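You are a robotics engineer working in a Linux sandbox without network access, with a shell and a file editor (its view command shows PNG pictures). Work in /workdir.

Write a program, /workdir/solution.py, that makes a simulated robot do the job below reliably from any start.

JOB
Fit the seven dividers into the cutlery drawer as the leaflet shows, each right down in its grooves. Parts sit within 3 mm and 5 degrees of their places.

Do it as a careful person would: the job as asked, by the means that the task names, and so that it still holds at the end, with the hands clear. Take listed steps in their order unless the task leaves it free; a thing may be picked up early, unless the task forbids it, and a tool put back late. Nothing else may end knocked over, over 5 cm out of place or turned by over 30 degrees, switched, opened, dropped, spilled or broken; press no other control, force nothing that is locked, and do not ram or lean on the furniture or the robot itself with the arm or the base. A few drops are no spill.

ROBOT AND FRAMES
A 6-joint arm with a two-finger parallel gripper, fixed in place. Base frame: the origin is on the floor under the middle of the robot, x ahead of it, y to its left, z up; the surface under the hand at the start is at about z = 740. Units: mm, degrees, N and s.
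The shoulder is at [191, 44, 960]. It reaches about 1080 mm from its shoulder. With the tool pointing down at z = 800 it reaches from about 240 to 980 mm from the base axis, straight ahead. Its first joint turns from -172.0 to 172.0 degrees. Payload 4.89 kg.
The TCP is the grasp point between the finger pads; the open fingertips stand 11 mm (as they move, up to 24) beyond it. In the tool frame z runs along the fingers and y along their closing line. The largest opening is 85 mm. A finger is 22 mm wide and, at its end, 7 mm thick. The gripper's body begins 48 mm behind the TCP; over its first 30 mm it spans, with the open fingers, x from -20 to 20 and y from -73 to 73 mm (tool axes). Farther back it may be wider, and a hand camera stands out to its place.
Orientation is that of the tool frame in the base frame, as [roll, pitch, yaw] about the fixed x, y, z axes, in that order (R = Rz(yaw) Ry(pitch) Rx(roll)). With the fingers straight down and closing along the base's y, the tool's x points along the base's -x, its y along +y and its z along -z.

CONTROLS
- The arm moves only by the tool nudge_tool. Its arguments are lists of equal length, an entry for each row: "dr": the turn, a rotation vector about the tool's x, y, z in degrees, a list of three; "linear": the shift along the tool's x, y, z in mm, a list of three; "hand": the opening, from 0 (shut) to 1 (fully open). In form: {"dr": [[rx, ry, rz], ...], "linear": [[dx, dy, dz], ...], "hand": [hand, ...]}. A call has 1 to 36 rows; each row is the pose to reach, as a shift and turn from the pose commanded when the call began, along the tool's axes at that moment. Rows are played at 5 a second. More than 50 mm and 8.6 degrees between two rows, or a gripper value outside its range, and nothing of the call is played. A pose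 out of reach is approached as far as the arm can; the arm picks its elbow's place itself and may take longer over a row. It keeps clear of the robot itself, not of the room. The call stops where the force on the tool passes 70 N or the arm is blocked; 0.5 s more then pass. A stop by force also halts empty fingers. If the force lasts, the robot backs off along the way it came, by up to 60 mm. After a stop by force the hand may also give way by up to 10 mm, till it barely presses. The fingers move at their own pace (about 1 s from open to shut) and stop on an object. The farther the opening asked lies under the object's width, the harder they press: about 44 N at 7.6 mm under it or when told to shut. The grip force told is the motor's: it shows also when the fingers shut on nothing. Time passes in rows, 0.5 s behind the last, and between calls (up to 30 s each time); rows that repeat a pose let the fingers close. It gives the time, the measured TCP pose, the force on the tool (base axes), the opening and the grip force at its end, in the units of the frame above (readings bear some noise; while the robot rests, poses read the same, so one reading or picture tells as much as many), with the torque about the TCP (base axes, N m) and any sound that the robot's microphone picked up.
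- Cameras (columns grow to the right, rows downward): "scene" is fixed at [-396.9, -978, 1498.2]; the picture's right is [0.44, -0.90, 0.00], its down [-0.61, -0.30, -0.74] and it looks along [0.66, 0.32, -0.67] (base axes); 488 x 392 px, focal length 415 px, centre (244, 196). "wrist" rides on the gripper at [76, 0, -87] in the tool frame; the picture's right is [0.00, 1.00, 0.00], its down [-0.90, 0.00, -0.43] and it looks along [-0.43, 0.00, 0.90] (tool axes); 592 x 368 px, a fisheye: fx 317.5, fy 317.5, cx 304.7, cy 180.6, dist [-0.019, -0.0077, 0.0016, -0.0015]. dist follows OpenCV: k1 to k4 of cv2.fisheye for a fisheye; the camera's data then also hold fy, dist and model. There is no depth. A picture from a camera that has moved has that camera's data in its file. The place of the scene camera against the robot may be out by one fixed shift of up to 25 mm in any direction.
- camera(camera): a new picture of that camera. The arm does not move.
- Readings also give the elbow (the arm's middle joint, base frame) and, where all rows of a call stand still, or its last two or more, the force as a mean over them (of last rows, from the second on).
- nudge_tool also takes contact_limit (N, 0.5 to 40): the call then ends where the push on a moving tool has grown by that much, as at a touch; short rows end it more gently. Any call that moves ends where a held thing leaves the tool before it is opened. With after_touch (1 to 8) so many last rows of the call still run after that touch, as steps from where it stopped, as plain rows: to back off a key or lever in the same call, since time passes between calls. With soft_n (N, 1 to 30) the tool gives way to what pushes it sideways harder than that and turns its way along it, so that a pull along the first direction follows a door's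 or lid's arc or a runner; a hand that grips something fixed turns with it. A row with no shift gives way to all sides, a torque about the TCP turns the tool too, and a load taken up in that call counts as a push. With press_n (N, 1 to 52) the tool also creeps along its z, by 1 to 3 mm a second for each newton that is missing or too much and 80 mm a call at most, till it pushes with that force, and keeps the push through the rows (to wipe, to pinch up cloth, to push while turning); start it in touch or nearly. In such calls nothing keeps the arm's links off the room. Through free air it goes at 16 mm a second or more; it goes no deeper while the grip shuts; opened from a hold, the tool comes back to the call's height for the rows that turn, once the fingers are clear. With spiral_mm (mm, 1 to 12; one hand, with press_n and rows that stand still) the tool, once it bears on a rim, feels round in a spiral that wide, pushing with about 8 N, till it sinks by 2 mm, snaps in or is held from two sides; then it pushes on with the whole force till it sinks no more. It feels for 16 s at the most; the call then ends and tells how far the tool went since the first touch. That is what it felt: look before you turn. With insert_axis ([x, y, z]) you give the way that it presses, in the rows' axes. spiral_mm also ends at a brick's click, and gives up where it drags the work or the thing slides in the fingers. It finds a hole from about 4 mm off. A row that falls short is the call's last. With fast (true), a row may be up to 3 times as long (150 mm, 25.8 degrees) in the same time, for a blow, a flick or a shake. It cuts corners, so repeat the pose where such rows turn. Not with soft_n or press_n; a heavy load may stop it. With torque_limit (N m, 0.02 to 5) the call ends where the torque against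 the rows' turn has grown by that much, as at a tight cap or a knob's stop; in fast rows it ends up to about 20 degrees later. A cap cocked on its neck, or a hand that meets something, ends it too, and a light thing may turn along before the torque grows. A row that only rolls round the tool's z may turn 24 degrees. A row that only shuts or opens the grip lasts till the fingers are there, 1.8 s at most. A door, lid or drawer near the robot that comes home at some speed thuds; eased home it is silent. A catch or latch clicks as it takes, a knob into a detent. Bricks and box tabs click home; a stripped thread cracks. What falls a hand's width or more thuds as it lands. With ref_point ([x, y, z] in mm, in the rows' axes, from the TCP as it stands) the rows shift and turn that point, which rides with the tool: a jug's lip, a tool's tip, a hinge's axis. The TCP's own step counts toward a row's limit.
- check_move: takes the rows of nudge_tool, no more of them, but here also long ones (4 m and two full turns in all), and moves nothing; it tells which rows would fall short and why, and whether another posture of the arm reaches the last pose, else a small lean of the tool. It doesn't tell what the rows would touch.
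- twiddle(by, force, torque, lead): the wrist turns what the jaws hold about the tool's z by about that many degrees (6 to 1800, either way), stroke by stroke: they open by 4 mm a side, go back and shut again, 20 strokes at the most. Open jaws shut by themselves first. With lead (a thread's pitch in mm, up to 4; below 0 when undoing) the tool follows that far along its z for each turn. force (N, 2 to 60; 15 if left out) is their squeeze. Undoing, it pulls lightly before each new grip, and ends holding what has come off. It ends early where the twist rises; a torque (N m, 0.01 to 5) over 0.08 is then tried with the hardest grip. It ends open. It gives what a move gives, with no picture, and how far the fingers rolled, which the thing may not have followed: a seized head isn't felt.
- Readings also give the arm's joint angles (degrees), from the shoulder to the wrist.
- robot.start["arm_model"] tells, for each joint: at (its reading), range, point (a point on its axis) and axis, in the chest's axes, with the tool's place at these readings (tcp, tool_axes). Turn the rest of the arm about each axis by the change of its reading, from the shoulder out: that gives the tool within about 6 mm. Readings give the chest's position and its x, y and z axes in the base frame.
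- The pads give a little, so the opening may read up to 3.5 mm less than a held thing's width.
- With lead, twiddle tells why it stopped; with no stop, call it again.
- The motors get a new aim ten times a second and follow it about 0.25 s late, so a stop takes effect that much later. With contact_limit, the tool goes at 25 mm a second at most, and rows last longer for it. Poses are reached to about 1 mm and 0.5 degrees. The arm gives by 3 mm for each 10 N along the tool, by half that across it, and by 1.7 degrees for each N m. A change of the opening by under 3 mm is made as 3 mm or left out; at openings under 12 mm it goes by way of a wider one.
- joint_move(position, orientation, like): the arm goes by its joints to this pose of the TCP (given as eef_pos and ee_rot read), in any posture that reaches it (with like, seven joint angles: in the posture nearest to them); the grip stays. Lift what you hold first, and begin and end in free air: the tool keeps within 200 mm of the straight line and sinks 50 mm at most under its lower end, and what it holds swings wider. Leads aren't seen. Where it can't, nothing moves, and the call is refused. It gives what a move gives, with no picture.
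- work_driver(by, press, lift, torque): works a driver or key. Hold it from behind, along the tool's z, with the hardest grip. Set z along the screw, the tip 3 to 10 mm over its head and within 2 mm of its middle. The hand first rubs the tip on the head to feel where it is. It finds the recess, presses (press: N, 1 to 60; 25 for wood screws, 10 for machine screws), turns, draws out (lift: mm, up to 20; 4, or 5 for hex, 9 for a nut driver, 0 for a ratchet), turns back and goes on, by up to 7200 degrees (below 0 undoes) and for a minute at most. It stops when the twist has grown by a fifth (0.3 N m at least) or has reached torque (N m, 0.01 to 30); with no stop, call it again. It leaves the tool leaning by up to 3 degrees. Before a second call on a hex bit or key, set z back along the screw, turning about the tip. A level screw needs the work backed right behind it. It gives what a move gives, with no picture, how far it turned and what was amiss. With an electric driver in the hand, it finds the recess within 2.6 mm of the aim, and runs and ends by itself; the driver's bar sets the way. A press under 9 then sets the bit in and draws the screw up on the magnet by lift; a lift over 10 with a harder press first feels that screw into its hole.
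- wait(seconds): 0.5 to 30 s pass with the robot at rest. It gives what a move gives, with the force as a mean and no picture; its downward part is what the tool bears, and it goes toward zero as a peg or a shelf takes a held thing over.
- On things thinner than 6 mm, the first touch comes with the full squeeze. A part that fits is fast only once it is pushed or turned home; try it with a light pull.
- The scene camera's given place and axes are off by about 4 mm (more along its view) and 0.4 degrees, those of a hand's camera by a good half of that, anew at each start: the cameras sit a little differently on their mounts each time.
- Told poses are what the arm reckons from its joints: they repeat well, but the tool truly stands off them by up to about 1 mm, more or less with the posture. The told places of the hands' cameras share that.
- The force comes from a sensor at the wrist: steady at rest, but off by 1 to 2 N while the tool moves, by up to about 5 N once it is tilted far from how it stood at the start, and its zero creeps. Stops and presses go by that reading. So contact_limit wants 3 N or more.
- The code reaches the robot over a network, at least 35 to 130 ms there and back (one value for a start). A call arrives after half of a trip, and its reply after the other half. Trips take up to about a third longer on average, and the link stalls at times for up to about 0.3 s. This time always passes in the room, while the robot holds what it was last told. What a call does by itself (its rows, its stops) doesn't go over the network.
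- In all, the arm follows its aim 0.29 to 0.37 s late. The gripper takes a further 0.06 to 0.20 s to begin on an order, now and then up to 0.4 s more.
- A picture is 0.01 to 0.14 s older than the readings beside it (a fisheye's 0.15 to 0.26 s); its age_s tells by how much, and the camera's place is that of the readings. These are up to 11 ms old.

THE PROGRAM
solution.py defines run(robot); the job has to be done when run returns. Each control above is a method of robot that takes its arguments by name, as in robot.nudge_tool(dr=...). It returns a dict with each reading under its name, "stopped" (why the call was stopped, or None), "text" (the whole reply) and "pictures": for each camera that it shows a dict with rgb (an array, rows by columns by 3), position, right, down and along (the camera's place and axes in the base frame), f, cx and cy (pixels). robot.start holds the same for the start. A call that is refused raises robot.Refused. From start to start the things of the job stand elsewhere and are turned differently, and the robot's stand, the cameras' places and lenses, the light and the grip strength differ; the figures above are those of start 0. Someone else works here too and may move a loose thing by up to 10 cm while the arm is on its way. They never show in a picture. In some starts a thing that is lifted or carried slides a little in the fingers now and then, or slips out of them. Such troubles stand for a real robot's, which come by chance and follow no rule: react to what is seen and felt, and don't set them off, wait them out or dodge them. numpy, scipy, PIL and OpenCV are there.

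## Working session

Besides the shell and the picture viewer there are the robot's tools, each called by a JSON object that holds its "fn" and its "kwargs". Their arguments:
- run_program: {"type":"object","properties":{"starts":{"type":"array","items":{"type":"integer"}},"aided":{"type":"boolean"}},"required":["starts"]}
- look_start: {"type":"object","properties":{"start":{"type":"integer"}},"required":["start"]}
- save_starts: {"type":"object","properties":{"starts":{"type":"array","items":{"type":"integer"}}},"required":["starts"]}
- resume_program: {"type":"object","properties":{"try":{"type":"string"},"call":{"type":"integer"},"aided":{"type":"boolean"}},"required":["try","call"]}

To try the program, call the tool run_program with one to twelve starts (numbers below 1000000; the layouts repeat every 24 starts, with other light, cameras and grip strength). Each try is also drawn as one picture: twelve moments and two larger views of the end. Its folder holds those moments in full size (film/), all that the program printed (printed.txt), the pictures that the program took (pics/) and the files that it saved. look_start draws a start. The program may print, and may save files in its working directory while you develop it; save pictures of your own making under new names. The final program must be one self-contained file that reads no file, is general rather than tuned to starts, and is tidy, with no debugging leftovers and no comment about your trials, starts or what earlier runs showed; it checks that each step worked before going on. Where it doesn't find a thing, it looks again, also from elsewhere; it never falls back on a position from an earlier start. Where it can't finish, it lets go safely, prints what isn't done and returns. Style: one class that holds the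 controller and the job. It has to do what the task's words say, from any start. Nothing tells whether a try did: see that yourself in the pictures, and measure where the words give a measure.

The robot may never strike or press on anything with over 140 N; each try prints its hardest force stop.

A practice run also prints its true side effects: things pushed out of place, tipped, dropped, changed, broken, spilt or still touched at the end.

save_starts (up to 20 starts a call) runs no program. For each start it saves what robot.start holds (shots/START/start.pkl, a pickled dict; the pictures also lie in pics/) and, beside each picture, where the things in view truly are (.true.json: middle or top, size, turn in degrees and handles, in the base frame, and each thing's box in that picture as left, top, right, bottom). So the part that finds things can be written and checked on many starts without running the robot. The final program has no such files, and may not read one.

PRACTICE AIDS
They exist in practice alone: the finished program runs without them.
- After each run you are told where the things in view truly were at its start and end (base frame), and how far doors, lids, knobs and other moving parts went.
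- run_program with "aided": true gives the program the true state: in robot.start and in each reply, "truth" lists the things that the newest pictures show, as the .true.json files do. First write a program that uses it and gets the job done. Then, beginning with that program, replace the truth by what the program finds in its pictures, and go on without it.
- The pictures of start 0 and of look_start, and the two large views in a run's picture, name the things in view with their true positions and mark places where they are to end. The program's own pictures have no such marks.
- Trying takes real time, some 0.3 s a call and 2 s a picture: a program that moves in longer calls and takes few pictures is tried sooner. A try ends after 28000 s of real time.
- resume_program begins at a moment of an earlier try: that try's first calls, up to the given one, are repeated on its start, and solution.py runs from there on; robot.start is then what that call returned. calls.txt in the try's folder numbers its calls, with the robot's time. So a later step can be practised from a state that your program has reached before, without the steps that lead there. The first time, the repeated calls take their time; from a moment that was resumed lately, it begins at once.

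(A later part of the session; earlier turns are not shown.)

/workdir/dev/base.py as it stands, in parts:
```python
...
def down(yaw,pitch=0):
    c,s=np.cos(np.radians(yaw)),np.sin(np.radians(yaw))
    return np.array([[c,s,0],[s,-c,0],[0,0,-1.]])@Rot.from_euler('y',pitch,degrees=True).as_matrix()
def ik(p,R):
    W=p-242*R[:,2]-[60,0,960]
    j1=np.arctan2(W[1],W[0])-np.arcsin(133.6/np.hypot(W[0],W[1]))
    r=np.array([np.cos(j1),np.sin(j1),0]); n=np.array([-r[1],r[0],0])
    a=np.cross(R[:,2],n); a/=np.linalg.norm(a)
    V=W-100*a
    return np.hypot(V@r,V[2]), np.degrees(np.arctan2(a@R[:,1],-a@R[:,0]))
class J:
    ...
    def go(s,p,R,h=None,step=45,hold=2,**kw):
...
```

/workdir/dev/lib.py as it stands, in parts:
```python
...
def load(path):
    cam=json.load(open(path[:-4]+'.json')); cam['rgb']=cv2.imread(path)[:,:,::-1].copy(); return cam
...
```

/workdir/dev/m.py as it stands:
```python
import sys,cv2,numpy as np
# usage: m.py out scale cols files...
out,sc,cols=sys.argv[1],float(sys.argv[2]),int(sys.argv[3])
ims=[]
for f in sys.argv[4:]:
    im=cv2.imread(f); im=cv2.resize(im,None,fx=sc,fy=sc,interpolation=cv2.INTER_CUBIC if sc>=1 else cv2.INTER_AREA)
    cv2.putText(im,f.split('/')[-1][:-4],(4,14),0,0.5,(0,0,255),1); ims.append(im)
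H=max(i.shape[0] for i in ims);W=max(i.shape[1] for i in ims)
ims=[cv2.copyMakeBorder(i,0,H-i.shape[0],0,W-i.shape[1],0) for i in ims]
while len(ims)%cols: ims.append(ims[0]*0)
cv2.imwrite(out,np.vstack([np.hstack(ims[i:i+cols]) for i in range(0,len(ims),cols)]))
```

{"fn": "run_program", "kwargs": {"starts": [24,25,26,27,28,29,30,31,32,33,34,43], "aided": true}}

```text
start 24: the program ran to its end; ended at 22 s after 19 calls; force stops 0; side effects: none; picture: runs/010_start24/film.png
truly, at the start (base frame, mm): cutlery drawer middle [372.0, -602.0, 787.0], turned -131.0 degrees; long divider middle [167.0, -813.0, 769.0], turned -46.0 degrees; long divider middle [133.0, -846.0, 769.0], turned -46.0 degrees; cross divider middle [58.0, -966.0, 769.0], turned -168.0 degrees; short divider middle [551.0, -284.0, 769.0], turned -115.0 degrees; short divider middle [650.0, -331.0, 769.0], turned -115.0 degrees; short divider middle [528.0, -333.0, 769.0], turned -115.0 degrees; short divider middle [628.0, -380.0, 769.0], turned -115.0 degrees; divider rack middle [589.0, -332.0, 749.0], turned -115.0 degrees
truly, at the end (base frame, mm): cutlery drawer middle [372.0, -602.0, 787.0], turned -131.0 degrees; long divider middle [167.0, -813.0, 769.0], turned -46.0 degrees; long divider middle [133.0, -846.0, 769.0], turned -46.0 degrees; cross divider middle [58.0, -966.0, 769.0], turned -168.0 degrees; short divider middle [551.0, -284.0, 769.0], turned -115.0 degrees; short divider middle [650.0, -331.0, 769.0], turned -115.0 degrees; short divider middle [528.0, -333.0, 769.0], turned -115.0 degrees; short divider middle [628.0, -380.0, 769.0], turned -115.0 degrees; divider rack middle [589.0, -332.0, 749.0], turned -115.0 degrees

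start 25: the program ran to its end; ended at 22 s after 19 calls; force stops 0; side effects: none; picture: runs/010_start25/film.png
truly, at the start (base frame, mm): cutlery drawer middle [254.0, -661.0, 787.0], turned -131.0 degrees; long divider middle [72.0, -890.0, 769.0], turned -45.0 degrees; long divider middle [38.0, -924.0, 769.0], turned -45.0 degrees; cross divider middle [-58.0, -984.0, 769.0], turned -167.0 degrees; short divider middle [542.0, -385.0, 769.0], turned -153.0 degrees; short divider middle [593.0, -483.0, 769.0], turned -153.0 degrees; short divider middle [494.0, -410.0, 769.0], turned -153.0 degrees; short divider middle [545.0, -508.0, 769.0], turned -153.0 degrees; divider rack middle [55.0, -907.0, 749.0], turned -135.0 degrees; divider rack middle [-58.0, -984.0, 749.0], turned -167.0 degrees
truly, at the end (base frame, mm): cutlery drawer middle [254.0, -661.0, 787.0], turned -131.0 degrees; long divider middle [72.0, -890.0, 769.0], turned -45.0 degrees; long divider middle [38.0, -924.0, 769.0], turned -45.0 degrees; cross divider middle [-58.0, -984.0, 769.0], turned -167.0 degrees; short divider middle [542.0, -385.0, 769.0], turned -153.0 degrees; short divider middle [593.0, -483.0, 769.0], turned -153.0 degrees; short divider middle [494.0, -410.0, 769.0], turned -153.0 degrees; short divider middle [545.0, -508.0, 769.0], turned -153.0 degrees; divider rack middle [544.0, -447.0, 749.0], turned -153.0 degrees

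start 26: the program ran to its end; ended at 22 s after 19 calls; force stops 0; side effects: none; picture: runs/010_start26/film.png
truly, at the start (base frame, mm): cutlery drawer middle [344.0, -536.0, 787.0], turned -143.0 degrees; long divider middle [142.0, -743.0, 769.0], turned -43.0 degrees; long divider middle [109.0, -779.0, 769.0], turned -43.0 degrees; cross divider middle [-27.0, -785.0, 769.0], turned -130.0 degrees; short divider middle [537.0, -191.0, 769.0], turned -140.0 degrees; short divider middle [608.0, -275.0, 769.0], turned -140.0 degrees; short divider middle [496.0, -226.0, 769.0], turned -140.0 degrees; short divider middle [567.0, -310.0, 769.0], turned -140.0 degrees; divider rack middle [552.0, -250.0, 749.0], turned -140.0 degrees; divider rack middle [125.0, -761.0, 749.0], turned -133.0 degrees
truly, at the end (base frame, mm): cutlery drawer middle [344.0, -536.0, 787.0], turned -143.0 degrees; long divider middle [142.0, -743.0, 769.0], turned -43.0 degrees; long divider middle [109.0, -779.0, 769.0], turned -43.0 degrees; cross divider middle [-27.0, -785.0, 769.0], turned -130.0 degrees; short divider middle [537.0, -191.0, 769.0], turned -140.0 degrees; short divider middle [608.0, -275.0, 769.0], turned -140.0 degrees; short divider middle [496.0, -226.0, 769.0], turned -140.0 degrees; short divider middle [567.0, -310.0, 769.0], turned -140.0 degrees; divider rack middle [552.0, -250.0, 749.0], turned -140.0 degrees; g clamp middle [962.0, -523.0, 753.0], turned -123.0 degrees

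start 27: the program ran to its end; ended at 24 s after 19 calls; force stops 0; side effects: none; picture: runs/010_start27/film.png
truly, at the start (base frame, mm): cutlery drawer middle [405.0, -665.0, 787.0], turned -125.0 degrees; long divider middle [209.0, -890.0, 769.0], turned -43.0 degrees; long divider middle [176.0, -925.0, 769.0], turned -43.0 degrees; cross divider middle [-7.0, -905.0, 769.0], turned -138.0 degrees; short divider middle [630.0, -289.0, 769.0], turned -171.0 degrees; short divider middle [648.0, -397.0, 769.0], turned -171.0 degrees; short divider middle [577.0, -297.0, 769.0], turned -171.0 degrees; short divider middle [595.0, -406.0, 769.0], turned -171.0 degrees
truly, at the end (base frame, mm): cutlery drawer middle [405.0, -665.0, 787.0], turned -125.0 degrees; long divider middle [209.0, -890.0, 769.0], turned -43.0 degrees; long divider middle [176.0, -925.0, 769.0], turned -43.0 degrees; cross divider middle [-7.0, -905.0, 769.0], turned -138.0 degrees; short divider middle [630.0, -289.0, 769.0], turned -171.0 degrees; short divider middle [648.0, -397.0, 769.0], turned -171.0 degrees; short divider middle [577.0, -297.0, 769.0], turned -171.0 degrees; short divider middle [595.0, -406.0, 769.0], turned -171.0 degrees; divider rack middle [613.0, -347.0, 749.0], turned -171.0 degrees

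start 28: the program ran to its end; ended at 22 s after 19 calls; force stops 0; side effects: none; picture: runs/010_start28/film.png
truly, at the start (base frame, mm): cutlery drawer middle [247.0, -558.0, 787.0], turned 43.0 degrees; long divider middle [74.0, -823.0, 769.0], turned -48.0 degrees; long divider middle [38.0, -855.0, 769.0], turned -48.0 degrees; cross divider middle [-62.0, -869.0, 769.0], turned -134.0 degrees; short divider middle [435.0, -209.0, 769.0], turned -154.0 degrees; short divider middle [483.0, -308.0, 769.0], turned -154.0 degrees; short divider middle [387.0, -233.0, 769.0], turned -154.0 degrees; short divider middle [434.0, -332.0, 769.0], turned -154.0 degrees
truly, at the end (base frame, mm): cutlery drawer middle [247.0, -558.0, 787.0], turned 43.0 degrees; long divider middle [74.0, -823.0, 769.0], turned -48.0 degrees; long divider middle [38.0, -855.0, 769.0], turned -48.0 degrees; cross divider middle [-62.0, -869.0, 769.0], turned -134.0 degrees; short divider middle [435.0, -209.0, 769.0], turned -154.0 degrees; short divider middle [483.0, -308.0, 769.0], turned -154.0 degrees; short divider middle [387.0, -233.0, 769.0], turned -154.0 degrees; short divider middle [434.0, -332.0, 769.0], turned -154.0 degrees; g clamp middle [856.0, -559.0, 753.0], turned -123.0 degrees

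start 29: the program ran to its end; ended at 23 s after 19 calls; force stops 0; side effects: none; picture: runs/010_start29/film.png
truly, at the start (base frame, mm): cutlery drawer middle [403.0, -572.0, 787.0], turned -130.0 degrees; long divider middle [222.0, -803.0, 769.0], turned -47.0 degrees; long divider middle [187.0, -835.0, 769.0], turned -47.0 degrees; cross divider middle [102.0, -889.0, 769.0], turned -137.0 degrees; short divider middle [702.0, -334.0, 769.0], turned -146.0 degrees; short divider middle [763.0, -426.0, 769.0], turned -146.0 degrees; short divider middle [657.0, -364.0, 769.0], turned -146.0 degrees; short divider middle [718.0, -456.0, 769.0], turned -146.0 degrees
truly, at the end (base frame, mm): cutlery drawer middle [403.0, -572.0, 787.0], turned -130.0 degrees; long divider middle [222.0, -803.0, 769.0], turned -47.0 degrees; long divider middle [187.0, -835.0, 769.0], turned -47.0 degrees; cross divider middle [102.0, -889.0, 769.0], turned -137.0 degrees; short divider middle [702.0, -334.0, 769.0], turned -146.0 degrees; short divider middle [763.0, -426.0, 769.0], turned -146.0 degrees; short divider middle [657.0, -364.0, 769.0], turned -146.0 degrees; short divider middle [718.0, -456.0, 769.0], turned -146.0 degrees; divider rack middle [710.0, -395.0, 749.0], turned -146.0 degrees

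start 30: the program ran to its end; ended at 24 s after 19 calls; force stops 0; side effects: none; picture: runs/010_start30/film.png
truly, at the start (base frame, mm): cutlery drawer middle [245.0, -590.0, 787.0], turned -129.0 degrees; long divider middle [153.0, -889.0, 769.0], turned -44.0 degrees; long divider middle [120.0, -923.0, 769.0], turned -44.0 degrees; cross divider middle [12.0, -917.0, 769.0], turned -135.0 degrees; short divider middle [491.0, -318.0, 769.0], turned -123.0 degrees; short divider middle [583.0, -378.0, 769.0], turned -123.0 degrees; short divider middle [462.0, -363.0, 769.0], turned -123.0 degrees; short divider middle [554.0, -423.0, 769.0], turned -123.0 degrees
truly, at the end (base frame, mm): cutlery drawer middle [245.0, -590.0, 787.0], turned -129.0 degrees; long divider middle [153.0, -889.0, 769.0], turned -44.0 degrees; long divider middle [120.0, -923.0, 769.0], turned -44.0 degrees; short divider middle [491.0, -318.0, 769.0], turned -123.0 degrees; short divider middle [583.0, -378.0, 769.0], turned -123.0 degrees; short divider middle [462.0, -363.0, 769.0], turned -123.0 degrees; short divider middle [554.0, -423.0, 769.0], turned -123.0 degrees; divider rack middle [522.0, -371.0, 749.0], turned -123.0 degrees; g clamp middle [891.0, -594.0, 753.0], turned -123.0 degrees

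start 31: the program ran to its end; ended at 22 s after 19 calls; force stops 0; side effects: none; picture: runs/010_start31/film.png
truly, at the start (base frame, mm): cutlery drawer middle [282.0, -456.0, 787.0], turned -135.0 degrees; long divider middle [126.0, -727.0, 769.0], turned -46.0 degrees; long divider middle [91.0, -761.0, 769.0], turned -46.0 degrees; cross divider middle [-19.0, -838.0, 769.0], turned -165.0 degrees; short divider middle [565.0, -264.0, 769.0], turned -142.0 degrees; short divider middle [633.0, -350.0, 769.0], turned -142.0 degrees; short divider middle [522.0, -297.0, 769.0], turned -142.0 degrees; short divider middle [591.0, -383.0, 769.0], turned -142.0 degrees; divider rack middle [109.0, -744.0, 749.0], turned -136.0 degrees
truly, at the end (base frame, mm): cutlery drawer middle [282.0, -456.0, 787.0], turned -135.0 degrees; long divider middle [126.0, -727.0, 769.0], turned -46.0 degrees; long divider middle [91.0, -761.0, 769.0], turned -46.0 degrees; short divider middle [565.0, -264.0, 769.0], turned -142.0 degrees; short divider middle [633.0, -350.0, 769.0], turned -142.0 degrees; short divider middle [522.0, -297.0, 769.0], turned -142.0 degrees; short divider middle [591.0, -383.0, 769.0], turned -142.0 degrees; divider rack middle [578.0, -324.0, 749.0], turned -142.0 degrees; leaflet middle [606.0, -676.0, 873.0], turned -125.0 degrees; g clamp middle [926.0, -488.0, 753.0], turned -123.0 degrees

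start 32: the program ran to its end; ended at 23 s after 19 calls; force stops 0; side effects: none; picture: runs/010_start32/film.png
truly, at the start (base frame, mm): cutlery drawer middle [443.0, -649.0, 787.0], turned -140.0 degrees; long divider middle [231.0, -848.0, 769.0], turned -45.0 degrees; long divider middle [197.0, -882.0, 769.0], turned -45.0 degrees; cross divider middle [187.0, -990.0, 769.0], turned -126.0 degrees; short divider middle [661.0, -293.0, 769.0], turned -130.0 degrees; short divider middle [745.0, -363.0, 769.0], turned -130.0 degrees; short divider middle [626.0, -334.0, 769.0], turned -130.0 degrees; short divider middle [710.0, -405.0, 769.0], turned -130.0 degrees; divider rack middle [214.0, -865.0, 749.0], turned -135.0 degrees
truly, at the end (base frame, mm): cutlery drawer middle [443.0, -649.0, 787.0], turned -140.0 degrees; long divider middle [231.0, -848.0, 769.0], turned -45.0 degrees; long divider middle [197.0, -882.0, 769.0], turned -45.0 degrees; cross divider middle [187.0, -990.0, 769.0], turned -126.0 degrees; short divider middle [661.0, -293.0, 769.0], turned -130.0 degrees; short divider middle [745.0, -363.0, 769.0], turned -130.0 degrees; short divider middle [626.0, -334.0, 769.0], turned -130.0 degrees; short divider middle [710.0, -405.0, 769.0], turned -130.0 degrees; divider rack middle [686.0, -349.0, 749.0], turned -130.0 degrees

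start 33: the program ran to its end; ended at 21 s after 19 calls; force stops 0; side effects: none; picture: runs/010_start33/film.png
truly, at the start (base frame, mm): cutlery drawer middle [283.0, -670.0, 787.0], turned -125.0 degrees; long divider middle [65.0, -870.0, 769.0], turned -51.0 degrees; long divider middle [28.0, -901.0, 769.0], turned -51.0 degrees; cross divider middle [-105.0, -917.0, 769.0], turned -141.0 degrees; short divider middle [500.0, -389.0, 769.0], turned -140.0 degrees; short divider middle [571.0, -472.0, 769.0], turned -140.0 degrees; short divider middle [459.0, -424.0, 769.0], turned -140.0 degrees; short divider middle [530.0, -507.0, 769.0], turned -140.0 degrees; divider rack middle [47.0, -885.0, 749.0], turned -141.0 degrees
truly, at the end (base frame, mm): cutlery drawer middle [283.0, -670.0, 787.0], turned -125.0 degrees; long divider middle [65.0, -870.0, 769.0], turned -51.0 degrees; long divider middle [28.0, -901.0, 769.0], turned -51.0 degrees; short divider middle [500.0, -389.0, 769.0], turned -140.0 degrees; short divider middle [571.0, -472.0, 769.0], turned -140.0 degrees; short divider middle [459.0, -424.0, 769.0], turned -140.0 degrees; short divider middle [530.0, -507.0, 769.0], turned -140.0 degrees; divider rack middle [515.0, -448.0, 749.0], turned -140.0 degrees; g clamp middle [855.0, -630.0, 753.0], turned -123.0 degrees

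start 34: the program ran to its end; ended at 22 s after 19 calls; force stops 0; side effects: none; picture: runs/010_start34/film.png
truly, at the start (base frame, mm): cutlery drawer middle [345.0, -627.0, 787.0], turned 41.0 degrees; long divider middle [147.0, -833.0, 769.0], turned -46.0 degrees; long divider middle [112.0, -866.0, 769.0], turned -46.0 degrees; cross divider middle [-52.0, -859.0, 769.0], turned -104.0 degrees; short divider middle [603.0, -321.0, 769.0], turned -165.0 degrees; short divider middle [632.0, -427.0, 769.0], turned -165.0 degrees; short divider middle [551.0, -335.0, 769.0], turned -165.0 degrees; short divider middle [579.0, -441.0, 769.0], turned -165.0 degrees; divider rack middle [591.0, -381.0, 749.0], turned -165.0 degrees
truly, at the end (base frame, mm): cutlery drawer middle [345.0, -627.0, 787.0], turned 41.0 degrees; long divider middle [147.0, -833.0, 769.0], turned -46.0 degrees; long divider middle [112.0, -866.0, 769.0], turned -46.0 degrees; cross divider middle [-52.0, -859.0, 769.0], turned -104.0 degrees; short divider middle [603.0, -321.0, 769.0], turned -165.0 degrees; short divider middle [632.0, -427.0, 769.0], turned -165.0 degrees; short divider middle [551.0, -335.0, 769.0], turned -165.0 degrees; short divider middle [579.0, -441.0, 769.0], turned -165.0 degrees; divider rack middle [591.0, -381.0, 749.0], turned -165.0 degrees; g clamp middle [926.0, -559.0, 753.0], turned -123.0 degrees

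start 43: the program ran to its end; ended at 24 s after 19 calls; force stops 0; side effects: none; picture: runs/010_start43/film.png
truly, at the start (base frame, mm): cutlery drawer middle [620.0, -347.0, 787.0], turned -92.0 degrees; long divider middle [574.0, -630.0, 769.0], turned 4.0 degrees; long divider middle [577.0, -677.0, 769.0], turned 4.0 degrees; cross divider middle [564.0, -761.0, 769.0], turned -84.0 degrees; short divider middle [548.0, 56.0, 769.0], turned -79.0 degrees; short divider middle [656.0, 77.0, 769.0], turned -79.0 degrees; short divider middle [559.0, 3.0, 769.0], turned -79.0 degrees; short divider middle [667.0, 24.0, 769.0], turned -79.0 degrees; divider rack middle [576.0, -653.0, 749.0], turned -86.0 degrees
truly, at the end (base frame, mm): cutlery drawer middle [620.0, -347.0, 787.0], turned -92.0 degrees; long divider middle [574.0, -630.0, 769.0], turned 4.0 degrees; long divider middle [577.0, -677.0, 769.0], turned 4.0 degrees; cross divider middle [564.0, -761.0, 769.0], turned -84.0 degrees; short divider middle [548.0, 56.0, 769.0], turned -79.0 degrees; short divider middle [656.0, 77.0, 769.0], turned -79.0 degrees; short divider middle [559.0, 3.0, 769.0], turned -79.0 degrees; short divider middle [667.0, 24.0, 769.0], turned -79.0 degrees; g clamp middle [1000.0, 110.0, 753.0], turned -78.0 degrees; divider rack middle [607.0, 40.0, 749.0], turned -79.0 degrees
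```

```bash
cd /workdir && ls runs/010_start24/pics | head -12 && python3 dev/m.py dev/a.png 0.6 4 runs/010_start24/pics/{003,005,007,011,013,015,017,019}_wrist.png runs/010_start34/pics/{005,011,015,019}_wrist.png runs/010_start30/pics/{005,011,015,019}_wrist.png
```

```text
000_scene.json
000_scene.png
000_wrist.json
000_wrist.png
003_wrist.json
003_wrist.png
006_wrist.json
006_wrist.png
008_wrist.json
008_wrist.png
010_wrist.json
010_wrist.png[ WARN:0@0.014] global loadsave.cpp:275 findDecoder imread_('runs/010_start24/pics/005_wrist.png'): can't open/read file: check file path/integrity
Traceback (most recent call last):
  File "/workdir/dev/m.py", line 6, in <module>
    im=cv2.imread(f); im=cv2.resize(im,None,fx=sc,fy=sc,interpolation=cv2.INTER_CUBIC if sc>=1 else cv2.INTER_AREA)
                         ~~~~~~~~~~^^^^^^^^^^^^^^^^^^^^^^^^^^^^^^^^^^^^^^^^^^^^^^^^^^^^^^^^^^^^^^^^^^^^^^^^^^^^^^^^
cv2.error: OpenCV(4.12.0) /io/opencv/modules/imgproc/src/resize.cpp:4208: error: (-215:Assertion failed) !ssize.empty() in function 'resize'
```

```bash
cd /workdir && P(){ ls runs/$1/pics/*_wrist.png | sed -n "$2"; }; python3 dev/m.py dev/a.png 0.6 4 $(P 010_start24 '2,4p;6,10p') $(P 010_start34 '3p;6p;8p;10p') $(P 010_start30 '3p;6p;8p;10p') && echo ok
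```

```text
ok
```

View /workdir/dev/a.png

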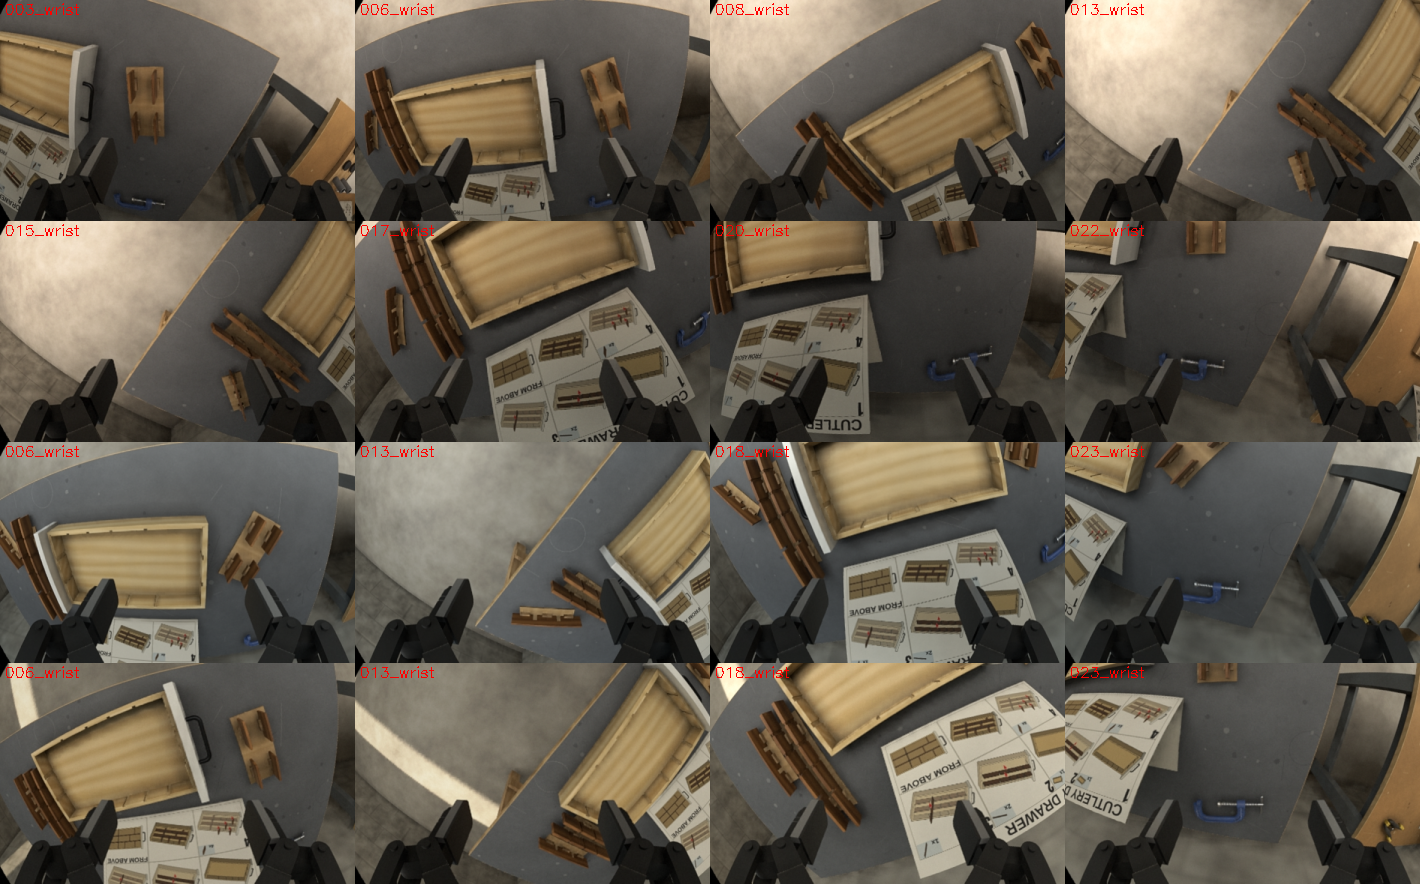

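```bash
cd /workdir && python3 - <<'E'
import json,glob,numpy as np
for f in sorted(glob.glob('runs/010_start24/pics/*_wrist.json')):
    c=json.load(open(f)); p=c['position']; print(f[-14:],np.round(p), round(np.degrees(np.arctan2(p[1],p[0]-60))), np.round(c['right'],2))
E
cat runs/010_start24/calls.txt | cut -c1-120 | head -24
```

```text
000_wrist.json [ 385. -411. 1113.] -52 [-0.  1. -0.]
003_wrist.json [ 449. -171. 1177.] -24 [ 0.4   0.92 -0.  ]
006_wrist.json [ 340. -320. 1177.] -49 [0.75 0.66 0.  ]
008_wrist.json [ 180. -408. 1177.] -74 [ 0.96  0.28 -0.  ]
010_wrist.json [  -4. -420. 1177.] -99 [ 0.99 -0.15 -0.  ]
013_wrist.json [ -39. -511. 1176.] -101 [ 0.98 -0.18 -0.  ]
015_wrist.json [ -36. -513. 1177.] -101 [ 0.98 -0.18 -0.  ]
017_wrist.json [ 369. -622. 1177.] -64 [0.9  0.44 0.  ]
020_wrist.json [ 562. -479. 1177.] -44 [ 0.69  0.72 -0.  ]
022_wrist.json [ 696. -279. 1176.] -24 [ 0.4   0.92 -0.  ]
1 1.1 s nudge_tool
2 3.4 s nudge_tool
3 3.5 s camera
4 5.8 s nudge_tool
5 5.8 s camera
6 8.2 s nudge_tool
7 8.2 s camera
8 10.5 s nudge_tool
9 10.6 s camera
10 11.9 s nudge_tool
11 12.0 s camera
12 12.9 s nudge_tool
13 13.0 s camera
14 16.5 s nudge_tool
15 16.6 s camera
16 19.1 s nudge_tool
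17 19.1 s camera
18 21.6 s nudge_tool
19 21.7 s camera
```

```bash
cd /workdir && cat dev/base.py > solution.py && cat >> solution.py <<'E'
def run(robot):
    j=J(robot); az0=-65
    for r,d in ((770,-40),(770,-20)):
        a=np.radians(az0+d)
        o=j.go([60+r*np.cos(a),r*np.sin(a),1090],down(az0+d+180,0),hold=3,quiet=True); print(o['text'][:900], ik(np.array([60+r*np.cos(a),r*np.sin(a),1090]),down(az0+d+180,0)))
    print(robot.start.get('arm_model'))
E
```

```text
(no output)
```

{"fn": "resume_program", "kwargs": {"try": "010_start24", "call": 8, "aided": true}}

```text
start 24: the program ran to its end; ended at 14 s after 2 calls; force stops 0; side effects: none; picture: runs/011_start24/film.png
truly, at the start (base frame, mm): cutlery drawer middle [372.0, -602.0, 787.0], turned -131.0 degrees; long divider middle [167.0, -813.0, 769.0], turned -46.0 degrees; long divider middle [133.0, -846.0, 769.0], turned -46.0 degrees; cross divider middle [58.0, -966.0, 769.0], turned -168.0 degrees; short divider middle [551.0, -284.0, 769.0], turned -115.0 degrees; short divider middle [650.0, -331.0, 769.0], turned -115.0 degrees; short divider middle [528.0, -333.0, 769.0], turned -115.0 degrees; short divider middle [628.0, -380.0, 769.0], turned -115.0 degrees; divider rack middle [589.0, -332.0, 749.0], turned -115.0 degrees
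truly, at the end (base frame, mm): cutlery drawer middle [372.0, -602.0, 787.0], turned -131.0 degrees; long divider middle [167.0, -813.0, 769.0], turned -46.0 degrees; long divider middle [133.0, -846.0, 769.0], turned -46.0 degrees; cross divider middle [58.0, -966.0, 769.0], turned -168.0 degrees; short divider middle [551.0, -284.0, 769.0], turned -115.0 degrees; short divider middle [650.0, -331.0, 769.0], turned -115.0 degrees; short divider middle [528.0, -333.0, 769.0], turned -115.0 degrees; short divider middle [628.0, -380.0, 769.0], turned -115.0 degrees; divider rack middle [150.0, -829.0, 749.0], turned -136.0 degrees; divider rack middle [58.0, -966.0, 749.0], turned -168.0 degrees
clock: 11.7
eef_pos: [-43.4, -550.3, 1090.2]
ee_rot: [180.0, -0.3, 79.8]
ft_force: [0.5, -0.1, -0.3]
ft_torque: [0.02, 0.1, -0.01]
width: 85.1
grasp_force: 0.0
joint angles: [-114.4, 7.6, 0.0, 89.6, 96.9, 90.1, -14.2]
elbow: [43.0, -54.1, 1380.9]
out of reach, approached as far as the arm can: row 2 (row 2: the arm would meet the robot's body; short by 17.0 mm and 0.0 degrees)
joints allow a turn about the tool's z of: [0.0, -160.0]
chest position: [-0.1, -0.1, 960.1]
chest axes: [[1.0, 0.0, 0.0], [0.0, 1.0, 0.0], [0.0, 0.0, 1.0]] (np.float64(756.1552752659064), np.float64(-9.991756968347776))
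clock: 14.4
eef_pos: [127.7, -765.8, 1090.4]
ee_rot: [179.9, 0.4, 95.2]
ft_force: [0.2, -0.1, 0.2]
mean force: [0.56, -0.25, 0.14]
ft_torque: [0.01, 0.04, -0.01]
width: 85.1
grasp_force: 0.1
joint angles: [-95.0, 38.7, 0.0, 45.5, 84.5, 89.9, -10.3]
elbow: [44.0, -265.0, 1292.1]
joints allow a turn about the tool's z of: [180.0, -160.0]
chest position: [-0.1, -0.0, 960.1]
chest axes: [[1.0, 0.0, 0.0], [0.0, 1.0, 0.0], [0.0, 0.0, 1.0]] (np.float64(756.1552752659063), np.float64(-9.991756968347776))
{'at': [-59.32, 10.89, 0.0, 95.24, 106.1, 89.97, -59.34], 'range': [[-170.0, 170.0], [-95.0, 112.0], [0.0, 0.0], [2.0, 164.0], [-66.0, 273.0], [-170.0, 170.0], [-175.0, 175.0]], 'point': [[60.0, 0.0, 0.0], [178.7, 70.4, 0.0], [178.7, 70.4, 0.0], [107.0, -65.5, 417.3], [299.1, -389.3, 308.5], [408.4, -324.5, 308.5], [459.4, -410.5, 208.4]], 'axis': [[0.0, 0.0, 1.0], [0.86, 0.5102, 0.0], [0.0, 0.0, 0.0], [0.86, 0.5102, 0.0], [-0.86, -0.5102, 0.0], [-0.5102, 0.86, 0.0004], [0.0002, 0.0006, -1.0]], 'slides': [False, False, False, False, False, False, False], 'tcp': [459.4, -410.4, 66.4], 'tool_axes': [[-1.0, -0.0004, -0.0002], [-0.0004, 1.0, 0.0006], [0.0002, 0.0006, -1.0]]}
```

```bash
cd /workdir && cat dev/base.py > solution.py && cat >> solution.py <<'E'
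def run(robot):
    j=J(robot)
    first=True
    for z in (800,950,1090):
      for r in (330,420,560,700,860 if z<1000 else 790):
        s=''
        for az in (-140,-125,-115,-108,-102,-95,-60,0,30):
            a=np.radians(az); p=np.array([60+r*np.cos(a),r*np.sin(a),z]); R=down(az+180)
            o=robot.check_move(dr=[list(Rot.from_matrix(j.R.T@R).as_rotvec(degrees=True))],linear=[list(j.R.T@(p-j.p))],hand=[1])
            t=o['text']
            if first or (z,r,az)==(1090,560,-108): print(o.keys(),t); first=False
            s+=' %d:%s'%(az,'B' if 'body' in t else 'x' if 'short' in t else '.')
        print(z,r,s)
E
```

```text
(no output)
```

{"fn": "resume_program", "kwargs": {"try": "010_start24", "call": 8, "aided": true}}

```text
start 24: the program ran to its end; ended at 18 s after 135 calls; force stops 0; side effects: none; picture: runs/012_start24/film.png
truly, at the start (base frame, mm): cutlery drawer middle [372.0, -602.0, 787.0], turned -131.0 degrees; long divider middle [167.0, -813.0, 769.0], turned -46.0 degrees; long divider middle [133.0, -846.0, 769.0], turned -46.0 degrees; cross divider middle [58.0, -966.0, 769.0], turned -168.0 degrees; short divider middle [551.0, -284.0, 769.0], turned -115.0 degrees; short divider middle [650.0, -331.0, 769.0], turned -115.0 degrees; short divider middle [528.0, -333.0, 769.0], turned -115.0 degrees; short divider middle [628.0, -380.0, 769.0], turned -115.0 degrees; divider rack middle [589.0, -332.0, 749.0], turned -115.0 degrees
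truly, at the end (base frame, mm): cutlery drawer middle [372.0, -602.0, 787.0], turned -131.0 degrees; long divider middle [167.0, -813.0, 769.0], turned -46.0 degrees; long divider middle [133.0, -846.0, 769.0], turned -46.0 degrees; cross divider middle [58.0, -966.0, 769.0], turned -168.0 degrees; short divider middle [551.0, -284.0, 769.0], turned -115.0 degrees; short divider middle [650.0, -331.0, 769.0], turned -115.0 degrees; short divider middle [528.0, -333.0, 769.0], turned -115.0 degrees; short divider middle [628.0, -380.0, 769.0], turned -115.0 degrees
dict_keys(['stopped', 'text', 'would fall short', 'truth', 'pictures']) would fall short: row 1 (row 1: the arm would meet the robot's body; short by 436.0 mm and 41.0 degrees; no clear posture reaches the last pose from here)
800 330  -140:B -125:B -115:B -108:B -102:B -95:B -60:. 0:B 30:B
800 420  -140:B -125:B -115:B -108:B -102:B -95:B -60:. 0:B 30:B
800 560  -140:B -125:B -115:B -108:B -102:B -95:B -60:. 0:. 30:B
800 700  -140:B -125:B -115:B -108:B -102:B -95:B -60:. 0:. 30:B
800 860  -140:B -125:B -115:B -108:B -102:B -95:B -60:. 0:. 30:B
950 330  -140:B -125:B -115:B -108:B -102:B -95:B -60:. 0:B 30:B
950 420  -140:B -125:B -115:B -108:B -102:B -95:B -60:. 0:B 30:B
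950 560  -140:B -125:B -115:B -108:B -102:B -95:. -60:. 0:. 30:B
950 700  -140:B -125:B -115:B -108:B -102:B -95:. -60:. 0:. 30:B
950 860  -140:B -125:B -115:B -108:B -102:B -95:B -60:. 0:. 30:B
1090 330  -140:B -125:B -115:B -108:B -102:B -95:B -60:B 0:B 30:B
1090 420  -140:B -125:B -115:B -108:B -102:B -95:B -60:. 0:B 30:B
dict_keys(['stopped', 'text', 'would fall short', 'truth', 'pictures']) would fall short: row 1 (row 1: the arm would meet the robot's body; short by 100.0 mm and 9.0 degrees; no clear posture reaches the last pose from here; it does with the tool turned by [9.0, 29.0, 0.0] degrees about the base axes)
1090 560  -140:B -125:B -115:B -108:B -102:B -95:. -60:. 0:. 30:B
1090 700  -140:B -125:B -115:B -108:B -102:B -95:. -60:. 0:. 30:B
1090 790  -140:B -125:B -115:B -108:B -102:B -95:. -60:. 0:. 30:B
```

```bash
cd /workdir && ls runs/011_start24/film runs/011_start24; python3 -c "
import cv2
im=cv2.imread('runs/011_start24/film.png');print(im.shape)
s=1100/im.shape[1];cv2.imwrite('dev/a.png',cv2.resize(im,None,fx=s,fy=s,interpolation=cv2.INTER_AREA))"
```

```text
runs/011_start24:
calls.txt
film
film.png
printed.txt
solution.py

runs/011_start24/film:
00_0s.png
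01_0s.png
02_6s.png
03_6s.png
04_6s.png
05_6s.png
06_12s.png
07_12s.png
08_12s.png
09_12s.png
10_14s.png
11_14s.png
(1000, 1280, 3)
```

View /workdir/dev/a.png

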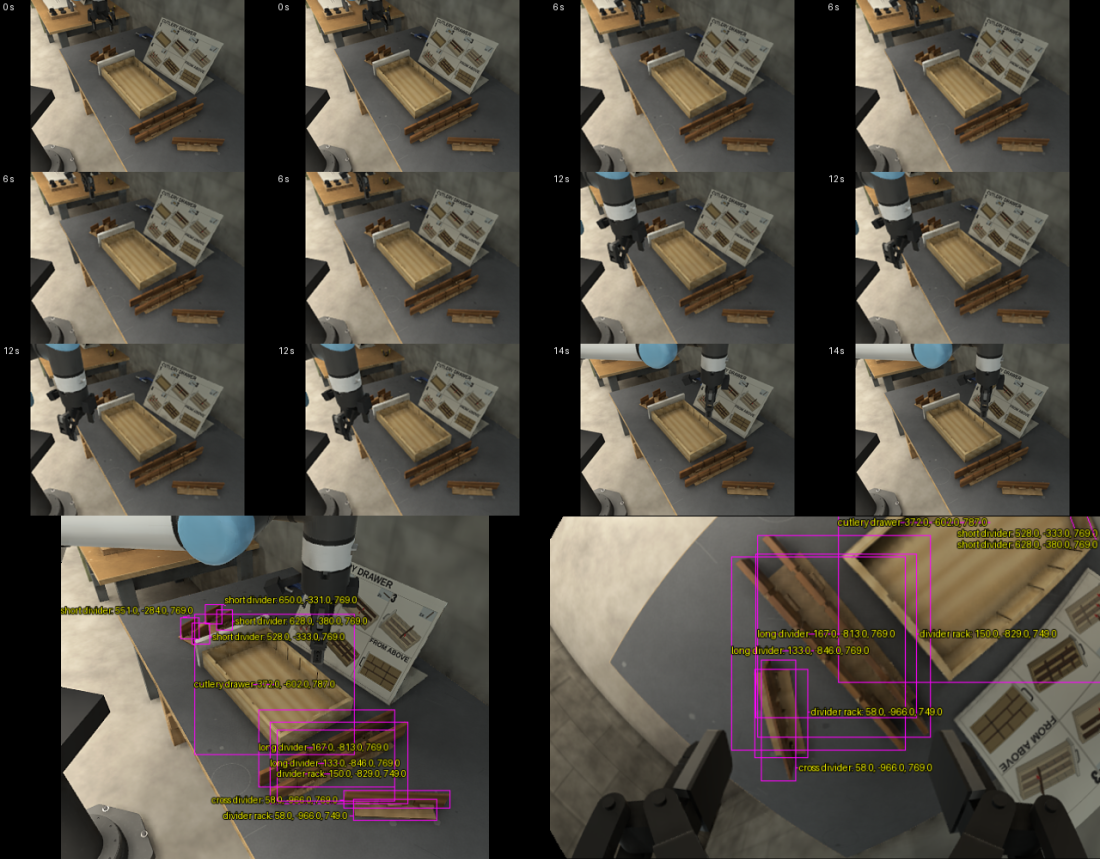

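```bash
cd /workdir && cat dev/base.py > solution.py && cat >> solution.py <<'E'
import re
def run(robot):
    j=J(robot); print(robot.start['pictures']['scene']['position'])
    az0=np.degrees(np.arctan2(j.p[1],j.p[0]-60))
    for z in (800,950,1090):
      s=''
      for r in (330,420,560,700,860 if z<1000 else 790):
        for azs in (np.arange(-60,-161,-3),np.arange(-60,76,4)):
            P=[(np.array([60+r*np.cos(np.radians(az)),r*np.sin(np.radians(az)),z]),down(az+180)) for az in azs]
            P=P[:31]
            try:
                o=robot.check_move(dr=[list(Rot.from_matrix(j.R.T@R).as_rotvec(degrees=True)) for p,R in P],linear=[list(j.R.T@(p-j.p)) for p,R in P],hand=[1]*len(P))
                m=re.search(r'row (\d+): ([^;]*)',o['text'])
                s+=' %d:%s'%(r,'%d%s'%(azs[int(m[1])-1],'B' if 'body' in m[2] else m[2][:20]) if m else 'ok')
            except robot.Refused as e: s+=' ref '+str(e)[:60]
      print(z,s)
E
```

```text
(no output)
```

{"fn": "run_program", "kwargs": {"starts": [24,38,43], "aided": true}}

```text
start 24: the program ran to its end; ended at 2 s after 30 calls; force stops 0; side effects: none; picture: runs/013_start24/film.png
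truly, at the start (base frame, mm): cutlery drawer middle [372.0, -602.0, 787.0], turned -131.0 degrees; long divider middle [167.0, -813.0, 769.0], turned -46.0 degrees; long divider middle [133.0, -846.0, 769.0], turned -46.0 degrees; cross divider middle [58.0, -966.0, 769.0], turned -168.0 degrees; short divider middle [551.0, -284.0, 769.0], turned -115.0 degrees; short divider middle [650.0, -331.0, 769.0], turned -115.0 degrees; short divider middle [528.0, -333.0, 769.0], turned -115.0 degrees; short divider middle [628.0, -380.0, 769.0], turned -115.0 degrees; divider rack middle [589.0, -332.0, 749.0], turned -115.0 degrees
truly, at the end (base frame, mm): cutlery drawer middle [372.0, -602.0, 787.0], turned -131.0 degrees; long divider middle [167.0, -813.0, 769.0], turned -46.0 degrees; long divider middle [133.0, -846.0, 769.0], turned -46.0 degrees; cross divider middle [58.0, -966.0, 769.0], turned -168.0 degrees; short divider middle [551.0, -284.0, 769.0], turned -115.0 degrees; short divider middle [650.0, -331.0, 769.0], turned -115.0 degrees; short divider middle [528.0, -333.0, 769.0], turned -115.0 degrees; short divider middle [628.0, -380.0, 769.0], turned -115.0 degrees; divider rack middle [589.0, -332.0, 749.0], turned -115.0 degrees
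[-451.6 -823.2 1509.5]
800  330:-87B 330:ok 420:-93B 420:ok 560:-96B 560:ok 700:-108B 700:ok 860:-144B 860:ok
950  330:-87B 330:60B 420:-90B 420:ok 560:-102B 560:ok 700:-102B 700:ok 860:-144B 860:ok
1090  330:-87B 330:60B 420:-90B 420:ok 560:-102B 560:ok 700:-102B 700:ok 790:-111B 790:ok

start 38: the program ran to its end; ended at 1 s after 30 calls; force stops 0; side effects: none; picture: runs/013_start38/film.png
truly, at the start (base frame, mm): cutlery drawer middle [238.0, -582.0, 787.0], turned -141.0 degrees; long divider middle [90.0, -834.0, 769.0], turned -48.0 degrees; long divider middle [54.0, -866.0, 769.0], turned -48.0 degrees; cross divider middle [-108.0, -864.0, 769.0], turned -168.0 degrees; short divider middle [535.0, -325.0, 769.0], turned -158.0 degrees; short divider middle [576.0, -427.0, 769.0], turned -158.0 degrees; short divider middle [485.0, -345.0, 769.0], turned -158.0 degrees; short divider middle [526.0, -447.0, 769.0], turned -158.0 degrees; divider rack middle [530.0, -386.0, 749.0], turned -158.0 degrees
truly, at the end (base frame, mm): cutlery drawer middle [238.0, -582.0, 787.0], turned -141.0 degrees; long divider middle [90.0, -834.0, 769.0], turned -48.0 degrees; long divider middle [54.0, -866.0, 769.0], turned -48.0 degrees; cross divider middle [-108.0, -864.0, 769.0], turned -168.0 degrees; short divider middle [535.0, -325.0, 769.0], turned -158.0 degrees; short divider middle [576.0, -427.0, 769.0], turned -158.0 degrees; short divider middle [485.0, -345.0, 769.0], turned -158.0 degrees; short divider middle [526.0, -447.0, 769.0], turned -158.0 degrees; divider rack middle [530.0, -386.0, 749.0], turned -158.0 degrees
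[-427.7 -679.1 1634.2]
800  330:-87B 330:ok 420:-93B 420:ok 560:-96B 560:ok 700:-108B 700:ok 860:-144B 860:ok
950  330:-87B 330:60B 420:-90B 420:ok 560:-102B 560:ok 700:-102B 700:ok 860:-144B 860:ok
1090  330:-87B 330:60B 420:-90B 420:ok 560:-102B 560:ok 700:-102B 700:ok 790:-111B 790:ok

start 43: the program ran to its end; ended at 1 s after 30 calls; force stops 0; side effects: none; picture: runs/013_start43/film.png
truly, at the start (base frame, mm): cutlery drawer middle [620.0, -347.0, 787.0], turned -92.0 degrees; long divider middle [574.0, -630.0, 769.0], turned 4.0 degrees; long divider middle [577.0, -677.0, 769.0], turned 4.0 degrees; cross divider middle [564.0, -761.0, 769.0], turned -84.0 degrees; short divider middle [548.0, 56.0, 769.0], turned -79.0 degrees; short divider middle [656.0, 77.0, 769.0], turned -79.0 degrees; short divider middle [559.0, 3.0, 769.0], turned -79.0 degrees; short divider middle [667.0, 24.0, 769.0], turned -79.0 degrees; divider rack middle [576.0, -653.0, 749.0], turned -86.0 degrees
truly, at the end (base frame, mm): cutlery drawer middle [620.0, -347.0, 787.0], turned -92.0 degrees; long divider middle [574.0, -630.0, 769.0], turned 4.0 degrees; long divider middle [577.0, -677.0, 769.0], turned 4.0 degrees; cross divider middle [564.0, -761.0, 769.0], turned -84.0 degrees; short divider middle [548.0, 56.0, 769.0], turned -79.0 degrees; short divider middle [656.0, 77.0, 769.0], turned -79.0 degrees; short divider middle [559.0, 3.0, 769.0], turned -79.0 degrees; short divider middle [667.0, 24.0, 769.0], turned -79.0 degrees; divider rack middle [576.0, -653.0, 749.0], turned -86.0 degrees
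[ 498.3  443.9 1503.6]
800  330:-87B 330:ok 420:-93B 420:ok 560:-96B 560:ok 700:-108B 700:ok 860:-144B 860:ok
950  330:-87B 330:60B 420:-90B 420:ok 560:-102B 560:ok 700:-102B 700:ok 860:-144B 860:ok
1090  330:-87B 330:60B 420:-90B 420:ok 560:-102B 560:ok 700:-102B 700:ok 790:-111B 790:ok
```

```bash
cd /workdir && cat dev/base.py > solution.py && cat >> solution.py <<'E'
import re
def run(robot):
    j=J(robot)
    for z in (795,850,900,1000,1060):
      s=''
      for r in (400,480,560,620,680,720,760,800,840,880):
        azs=np.r_[-60,-70,np.arange(-80,-131,-1.5)][:36]
        P=[(np.array([60+r*np.cos(np.radians(az)),r*np.sin(np.radians(az)),z]),down(az+180)) for az in azs]
        o=robot.check_move(dr=[list(Rot.from_matrix(j.R.T@R).as_rotvec(degrees=True)) for p,R in P],linear=[list(j.R.T@(p-j.p)) for p,R in P],hand=[1]*len(P))
        m=re.search(r'row (\d+): ([^;]*)',o['text'])
        s+=' %d:%s'%(r,'%d%s'%(azs[int(m[1])-1],'B' if 'body' in m[2] else m[2][:12]) if m else 'ok')
        if (z,r) in((900,680),(795,560)): print(o['text'],o['would fall short'])
      print(z,s)
    j.go([330,-250,1150],down(140),quiet=True)
    j.go([330,-250,1150],down(-40,-35),quiet=True,hold=3); robot.camera(camera='wrist')
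    j.go([330,-250,1150],down(140,-20),quiet=True,hold=3); robot.camera(camera='wrist')
    j.go([330,-250,1150],down(140,55),quiet=True,hold=3); robot.camera(camera='wrist')
    j.go([330,-250,1150],down(140,80),quiet=True,hold=3); robot.camera(camera='wrist')
E
sed -i 's/^    j.go(\[330,-250,1150\],down(-40,-35).*$//; s/^    j.go(\[330,-250,1150\],down(140,-20).*$//' solution.py
```

```text
(no output)
```

{"fn": "run_program", "kwargs": {"starts": [24], "aided": true}}

```text
start 24: the program ran to its end; ended at 10 s after 55 calls; force stops 0; side effects: none; picture: runs/014_start24/film.png
truly, at the start (base frame, mm): cutlery drawer middle [372.0, -602.0, 787.0], turned -131.0 degrees; long divider middle [167.0, -813.0, 769.0], turned -46.0 degrees; long divider middle [133.0, -846.0, 769.0], turned -46.0 degrees; cross divider middle [58.0, -966.0, 769.0], turned -168.0 degrees; short divider middle [551.0, -284.0, 769.0], turned -115.0 degrees; short divider middle [650.0, -331.0, 769.0], turned -115.0 degrees; short divider middle [528.0, -333.0, 769.0], turned -115.0 degrees; short divider middle [628.0, -380.0, 769.0], turned -115.0 degrees; divider rack middle [589.0, -332.0, 749.0], turned -115.0 degrees
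truly, at the end (base frame, mm): cutlery drawer middle [372.0, -602.0, 787.0], turned -131.0 degrees; long divider middle [167.0, -813.0, 769.0], turned -46.0 degrees; long divider middle [133.0, -846.0, 769.0], turned -46.0 degrees; cross divider middle [58.0, -966.0, 769.0], turned -168.0 degrees; short divider middle [551.0, -284.0, 769.0], turned -115.0 degrees; short divider middle [650.0, -331.0, 769.0], turned -115.0 degrees; short divider middle [528.0, -333.0, 769.0], turned -115.0 degrees; short divider middle [628.0, -380.0, 769.0], turned -115.0 degrees
would fall short: row 14, 15, 16, 17, 18, 19, 20, 21, 22, 23, 24, 25, 26, 27, 28, 29, 30, 31, 32, 33, 34, 35, 36 (row 14: the arm would meet the robot's body; short by 6.0 mm and 1.0 degrees; no clear posture reaches the last pose from here) row 14, 15, 16, 17, 18, 19, 20, 21, 22, 23, 24, 25, 26, 27, 28, 29, 30, 31, 32, 33, 34, 35, 36 (row 14: the arm would meet the robot's body; short by 6.0 mm and 1.0 degrees; no clear posture reaches the last pose from here)
795  400:-90B 480:-95B 560:-96B 620:-101B 680:-105B 720:-108B 760:-116B 800:ok 840:ok 880:ok
850  400:-89B 480:-99B 560:-95B 620:-99B 680:-102B 720:-105B 760:-110B 800:-120B 840:ok 880:ok
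would fall short: row 17, 18, 19, 20, 21, 22, 23, 24, 25, 26, 27, 28, 29, 30, 31, 32, 33, 34, 35, 36 (row 17: the arm would meet the robot's body; short by 4.0 mm and 0.0 degrees; another posture of the arm reaches the last pose) row 17, 18, 19, 20, 21, 22, 23, 24, 25, 26, 27, 28, 29, 30, 31, 32, 33, 34, 35, 36 (row 17: the arm would meet the robot's body; short by 4.0 mm and 0.0 degrees; another posture of the arm reaches the last pose)
900  400:-89B 480:-99B 560:-96B 620:-98B 680:-101B 720:-104B 760:-107B 800:-114B 840:ok 880:ok
1000  400:-87B 480:-99B 560:-101B 620:-96B 680:-99B 720:-102B 760:-105B 800:-111B 840:ok 880:ok
1060  400:-87B 480:-99B 560:-101B 620:-98B 680:-99B 720:-102B 760:-105B 800:-111B 840:ok 880:-60joint 3 at i
```

```bash
cd /workdir && python3 dev/m.py dev/a.png 1.0 2 $(ls runs/014_start24/pics/*_wrist.png | tail -2) && python3 - <<'E'
import sys; sys.path.insert(0,'dev')
from base import *
# upper-arm geometry at the limit
for z,row in ((795,{400:-90,480:-95,560:-96,620:-101,680:-105,720:-108,760:-116}),(900,{400:-89,480:-99,560:-96,620:-98,680:-101,720:-104,760:-107,800:-114}),(1060,{400:-87,480:-99,560:-101,620:-98,680:-99,720:-102,760:-105,800:-111})):
    s=''
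    for r,az in row.items():
        j1=az-np.degrees(np.arcsin(133.6/r)); h=np.sqrt(r*r-133.6**2)-100; v=z+242-960; d=np.hypot(h,v)
        j2=90-np.degrees(np.arctan2(v,h)+np.arccos((425**2+d*d-392**2)/(2*425*d)))
        s+=' (%.0f,%.0f)'%(j1,j2)
    print(z,s)
E
```

```text
795  (-110,11) (-111,19) (-110,27) (-113,33) (-116,39) (-119,43) (-126,48)
900  (-109,-4) (-115,7) (-110,17) (-110,24) (-112,31) (-115,36) (-117,41) (-124,47)
1060  (-107,-15) (-115,-3) (-115,8) (-110,16) (-110,25) (-113,31) (-115,37) (-121,45)
```

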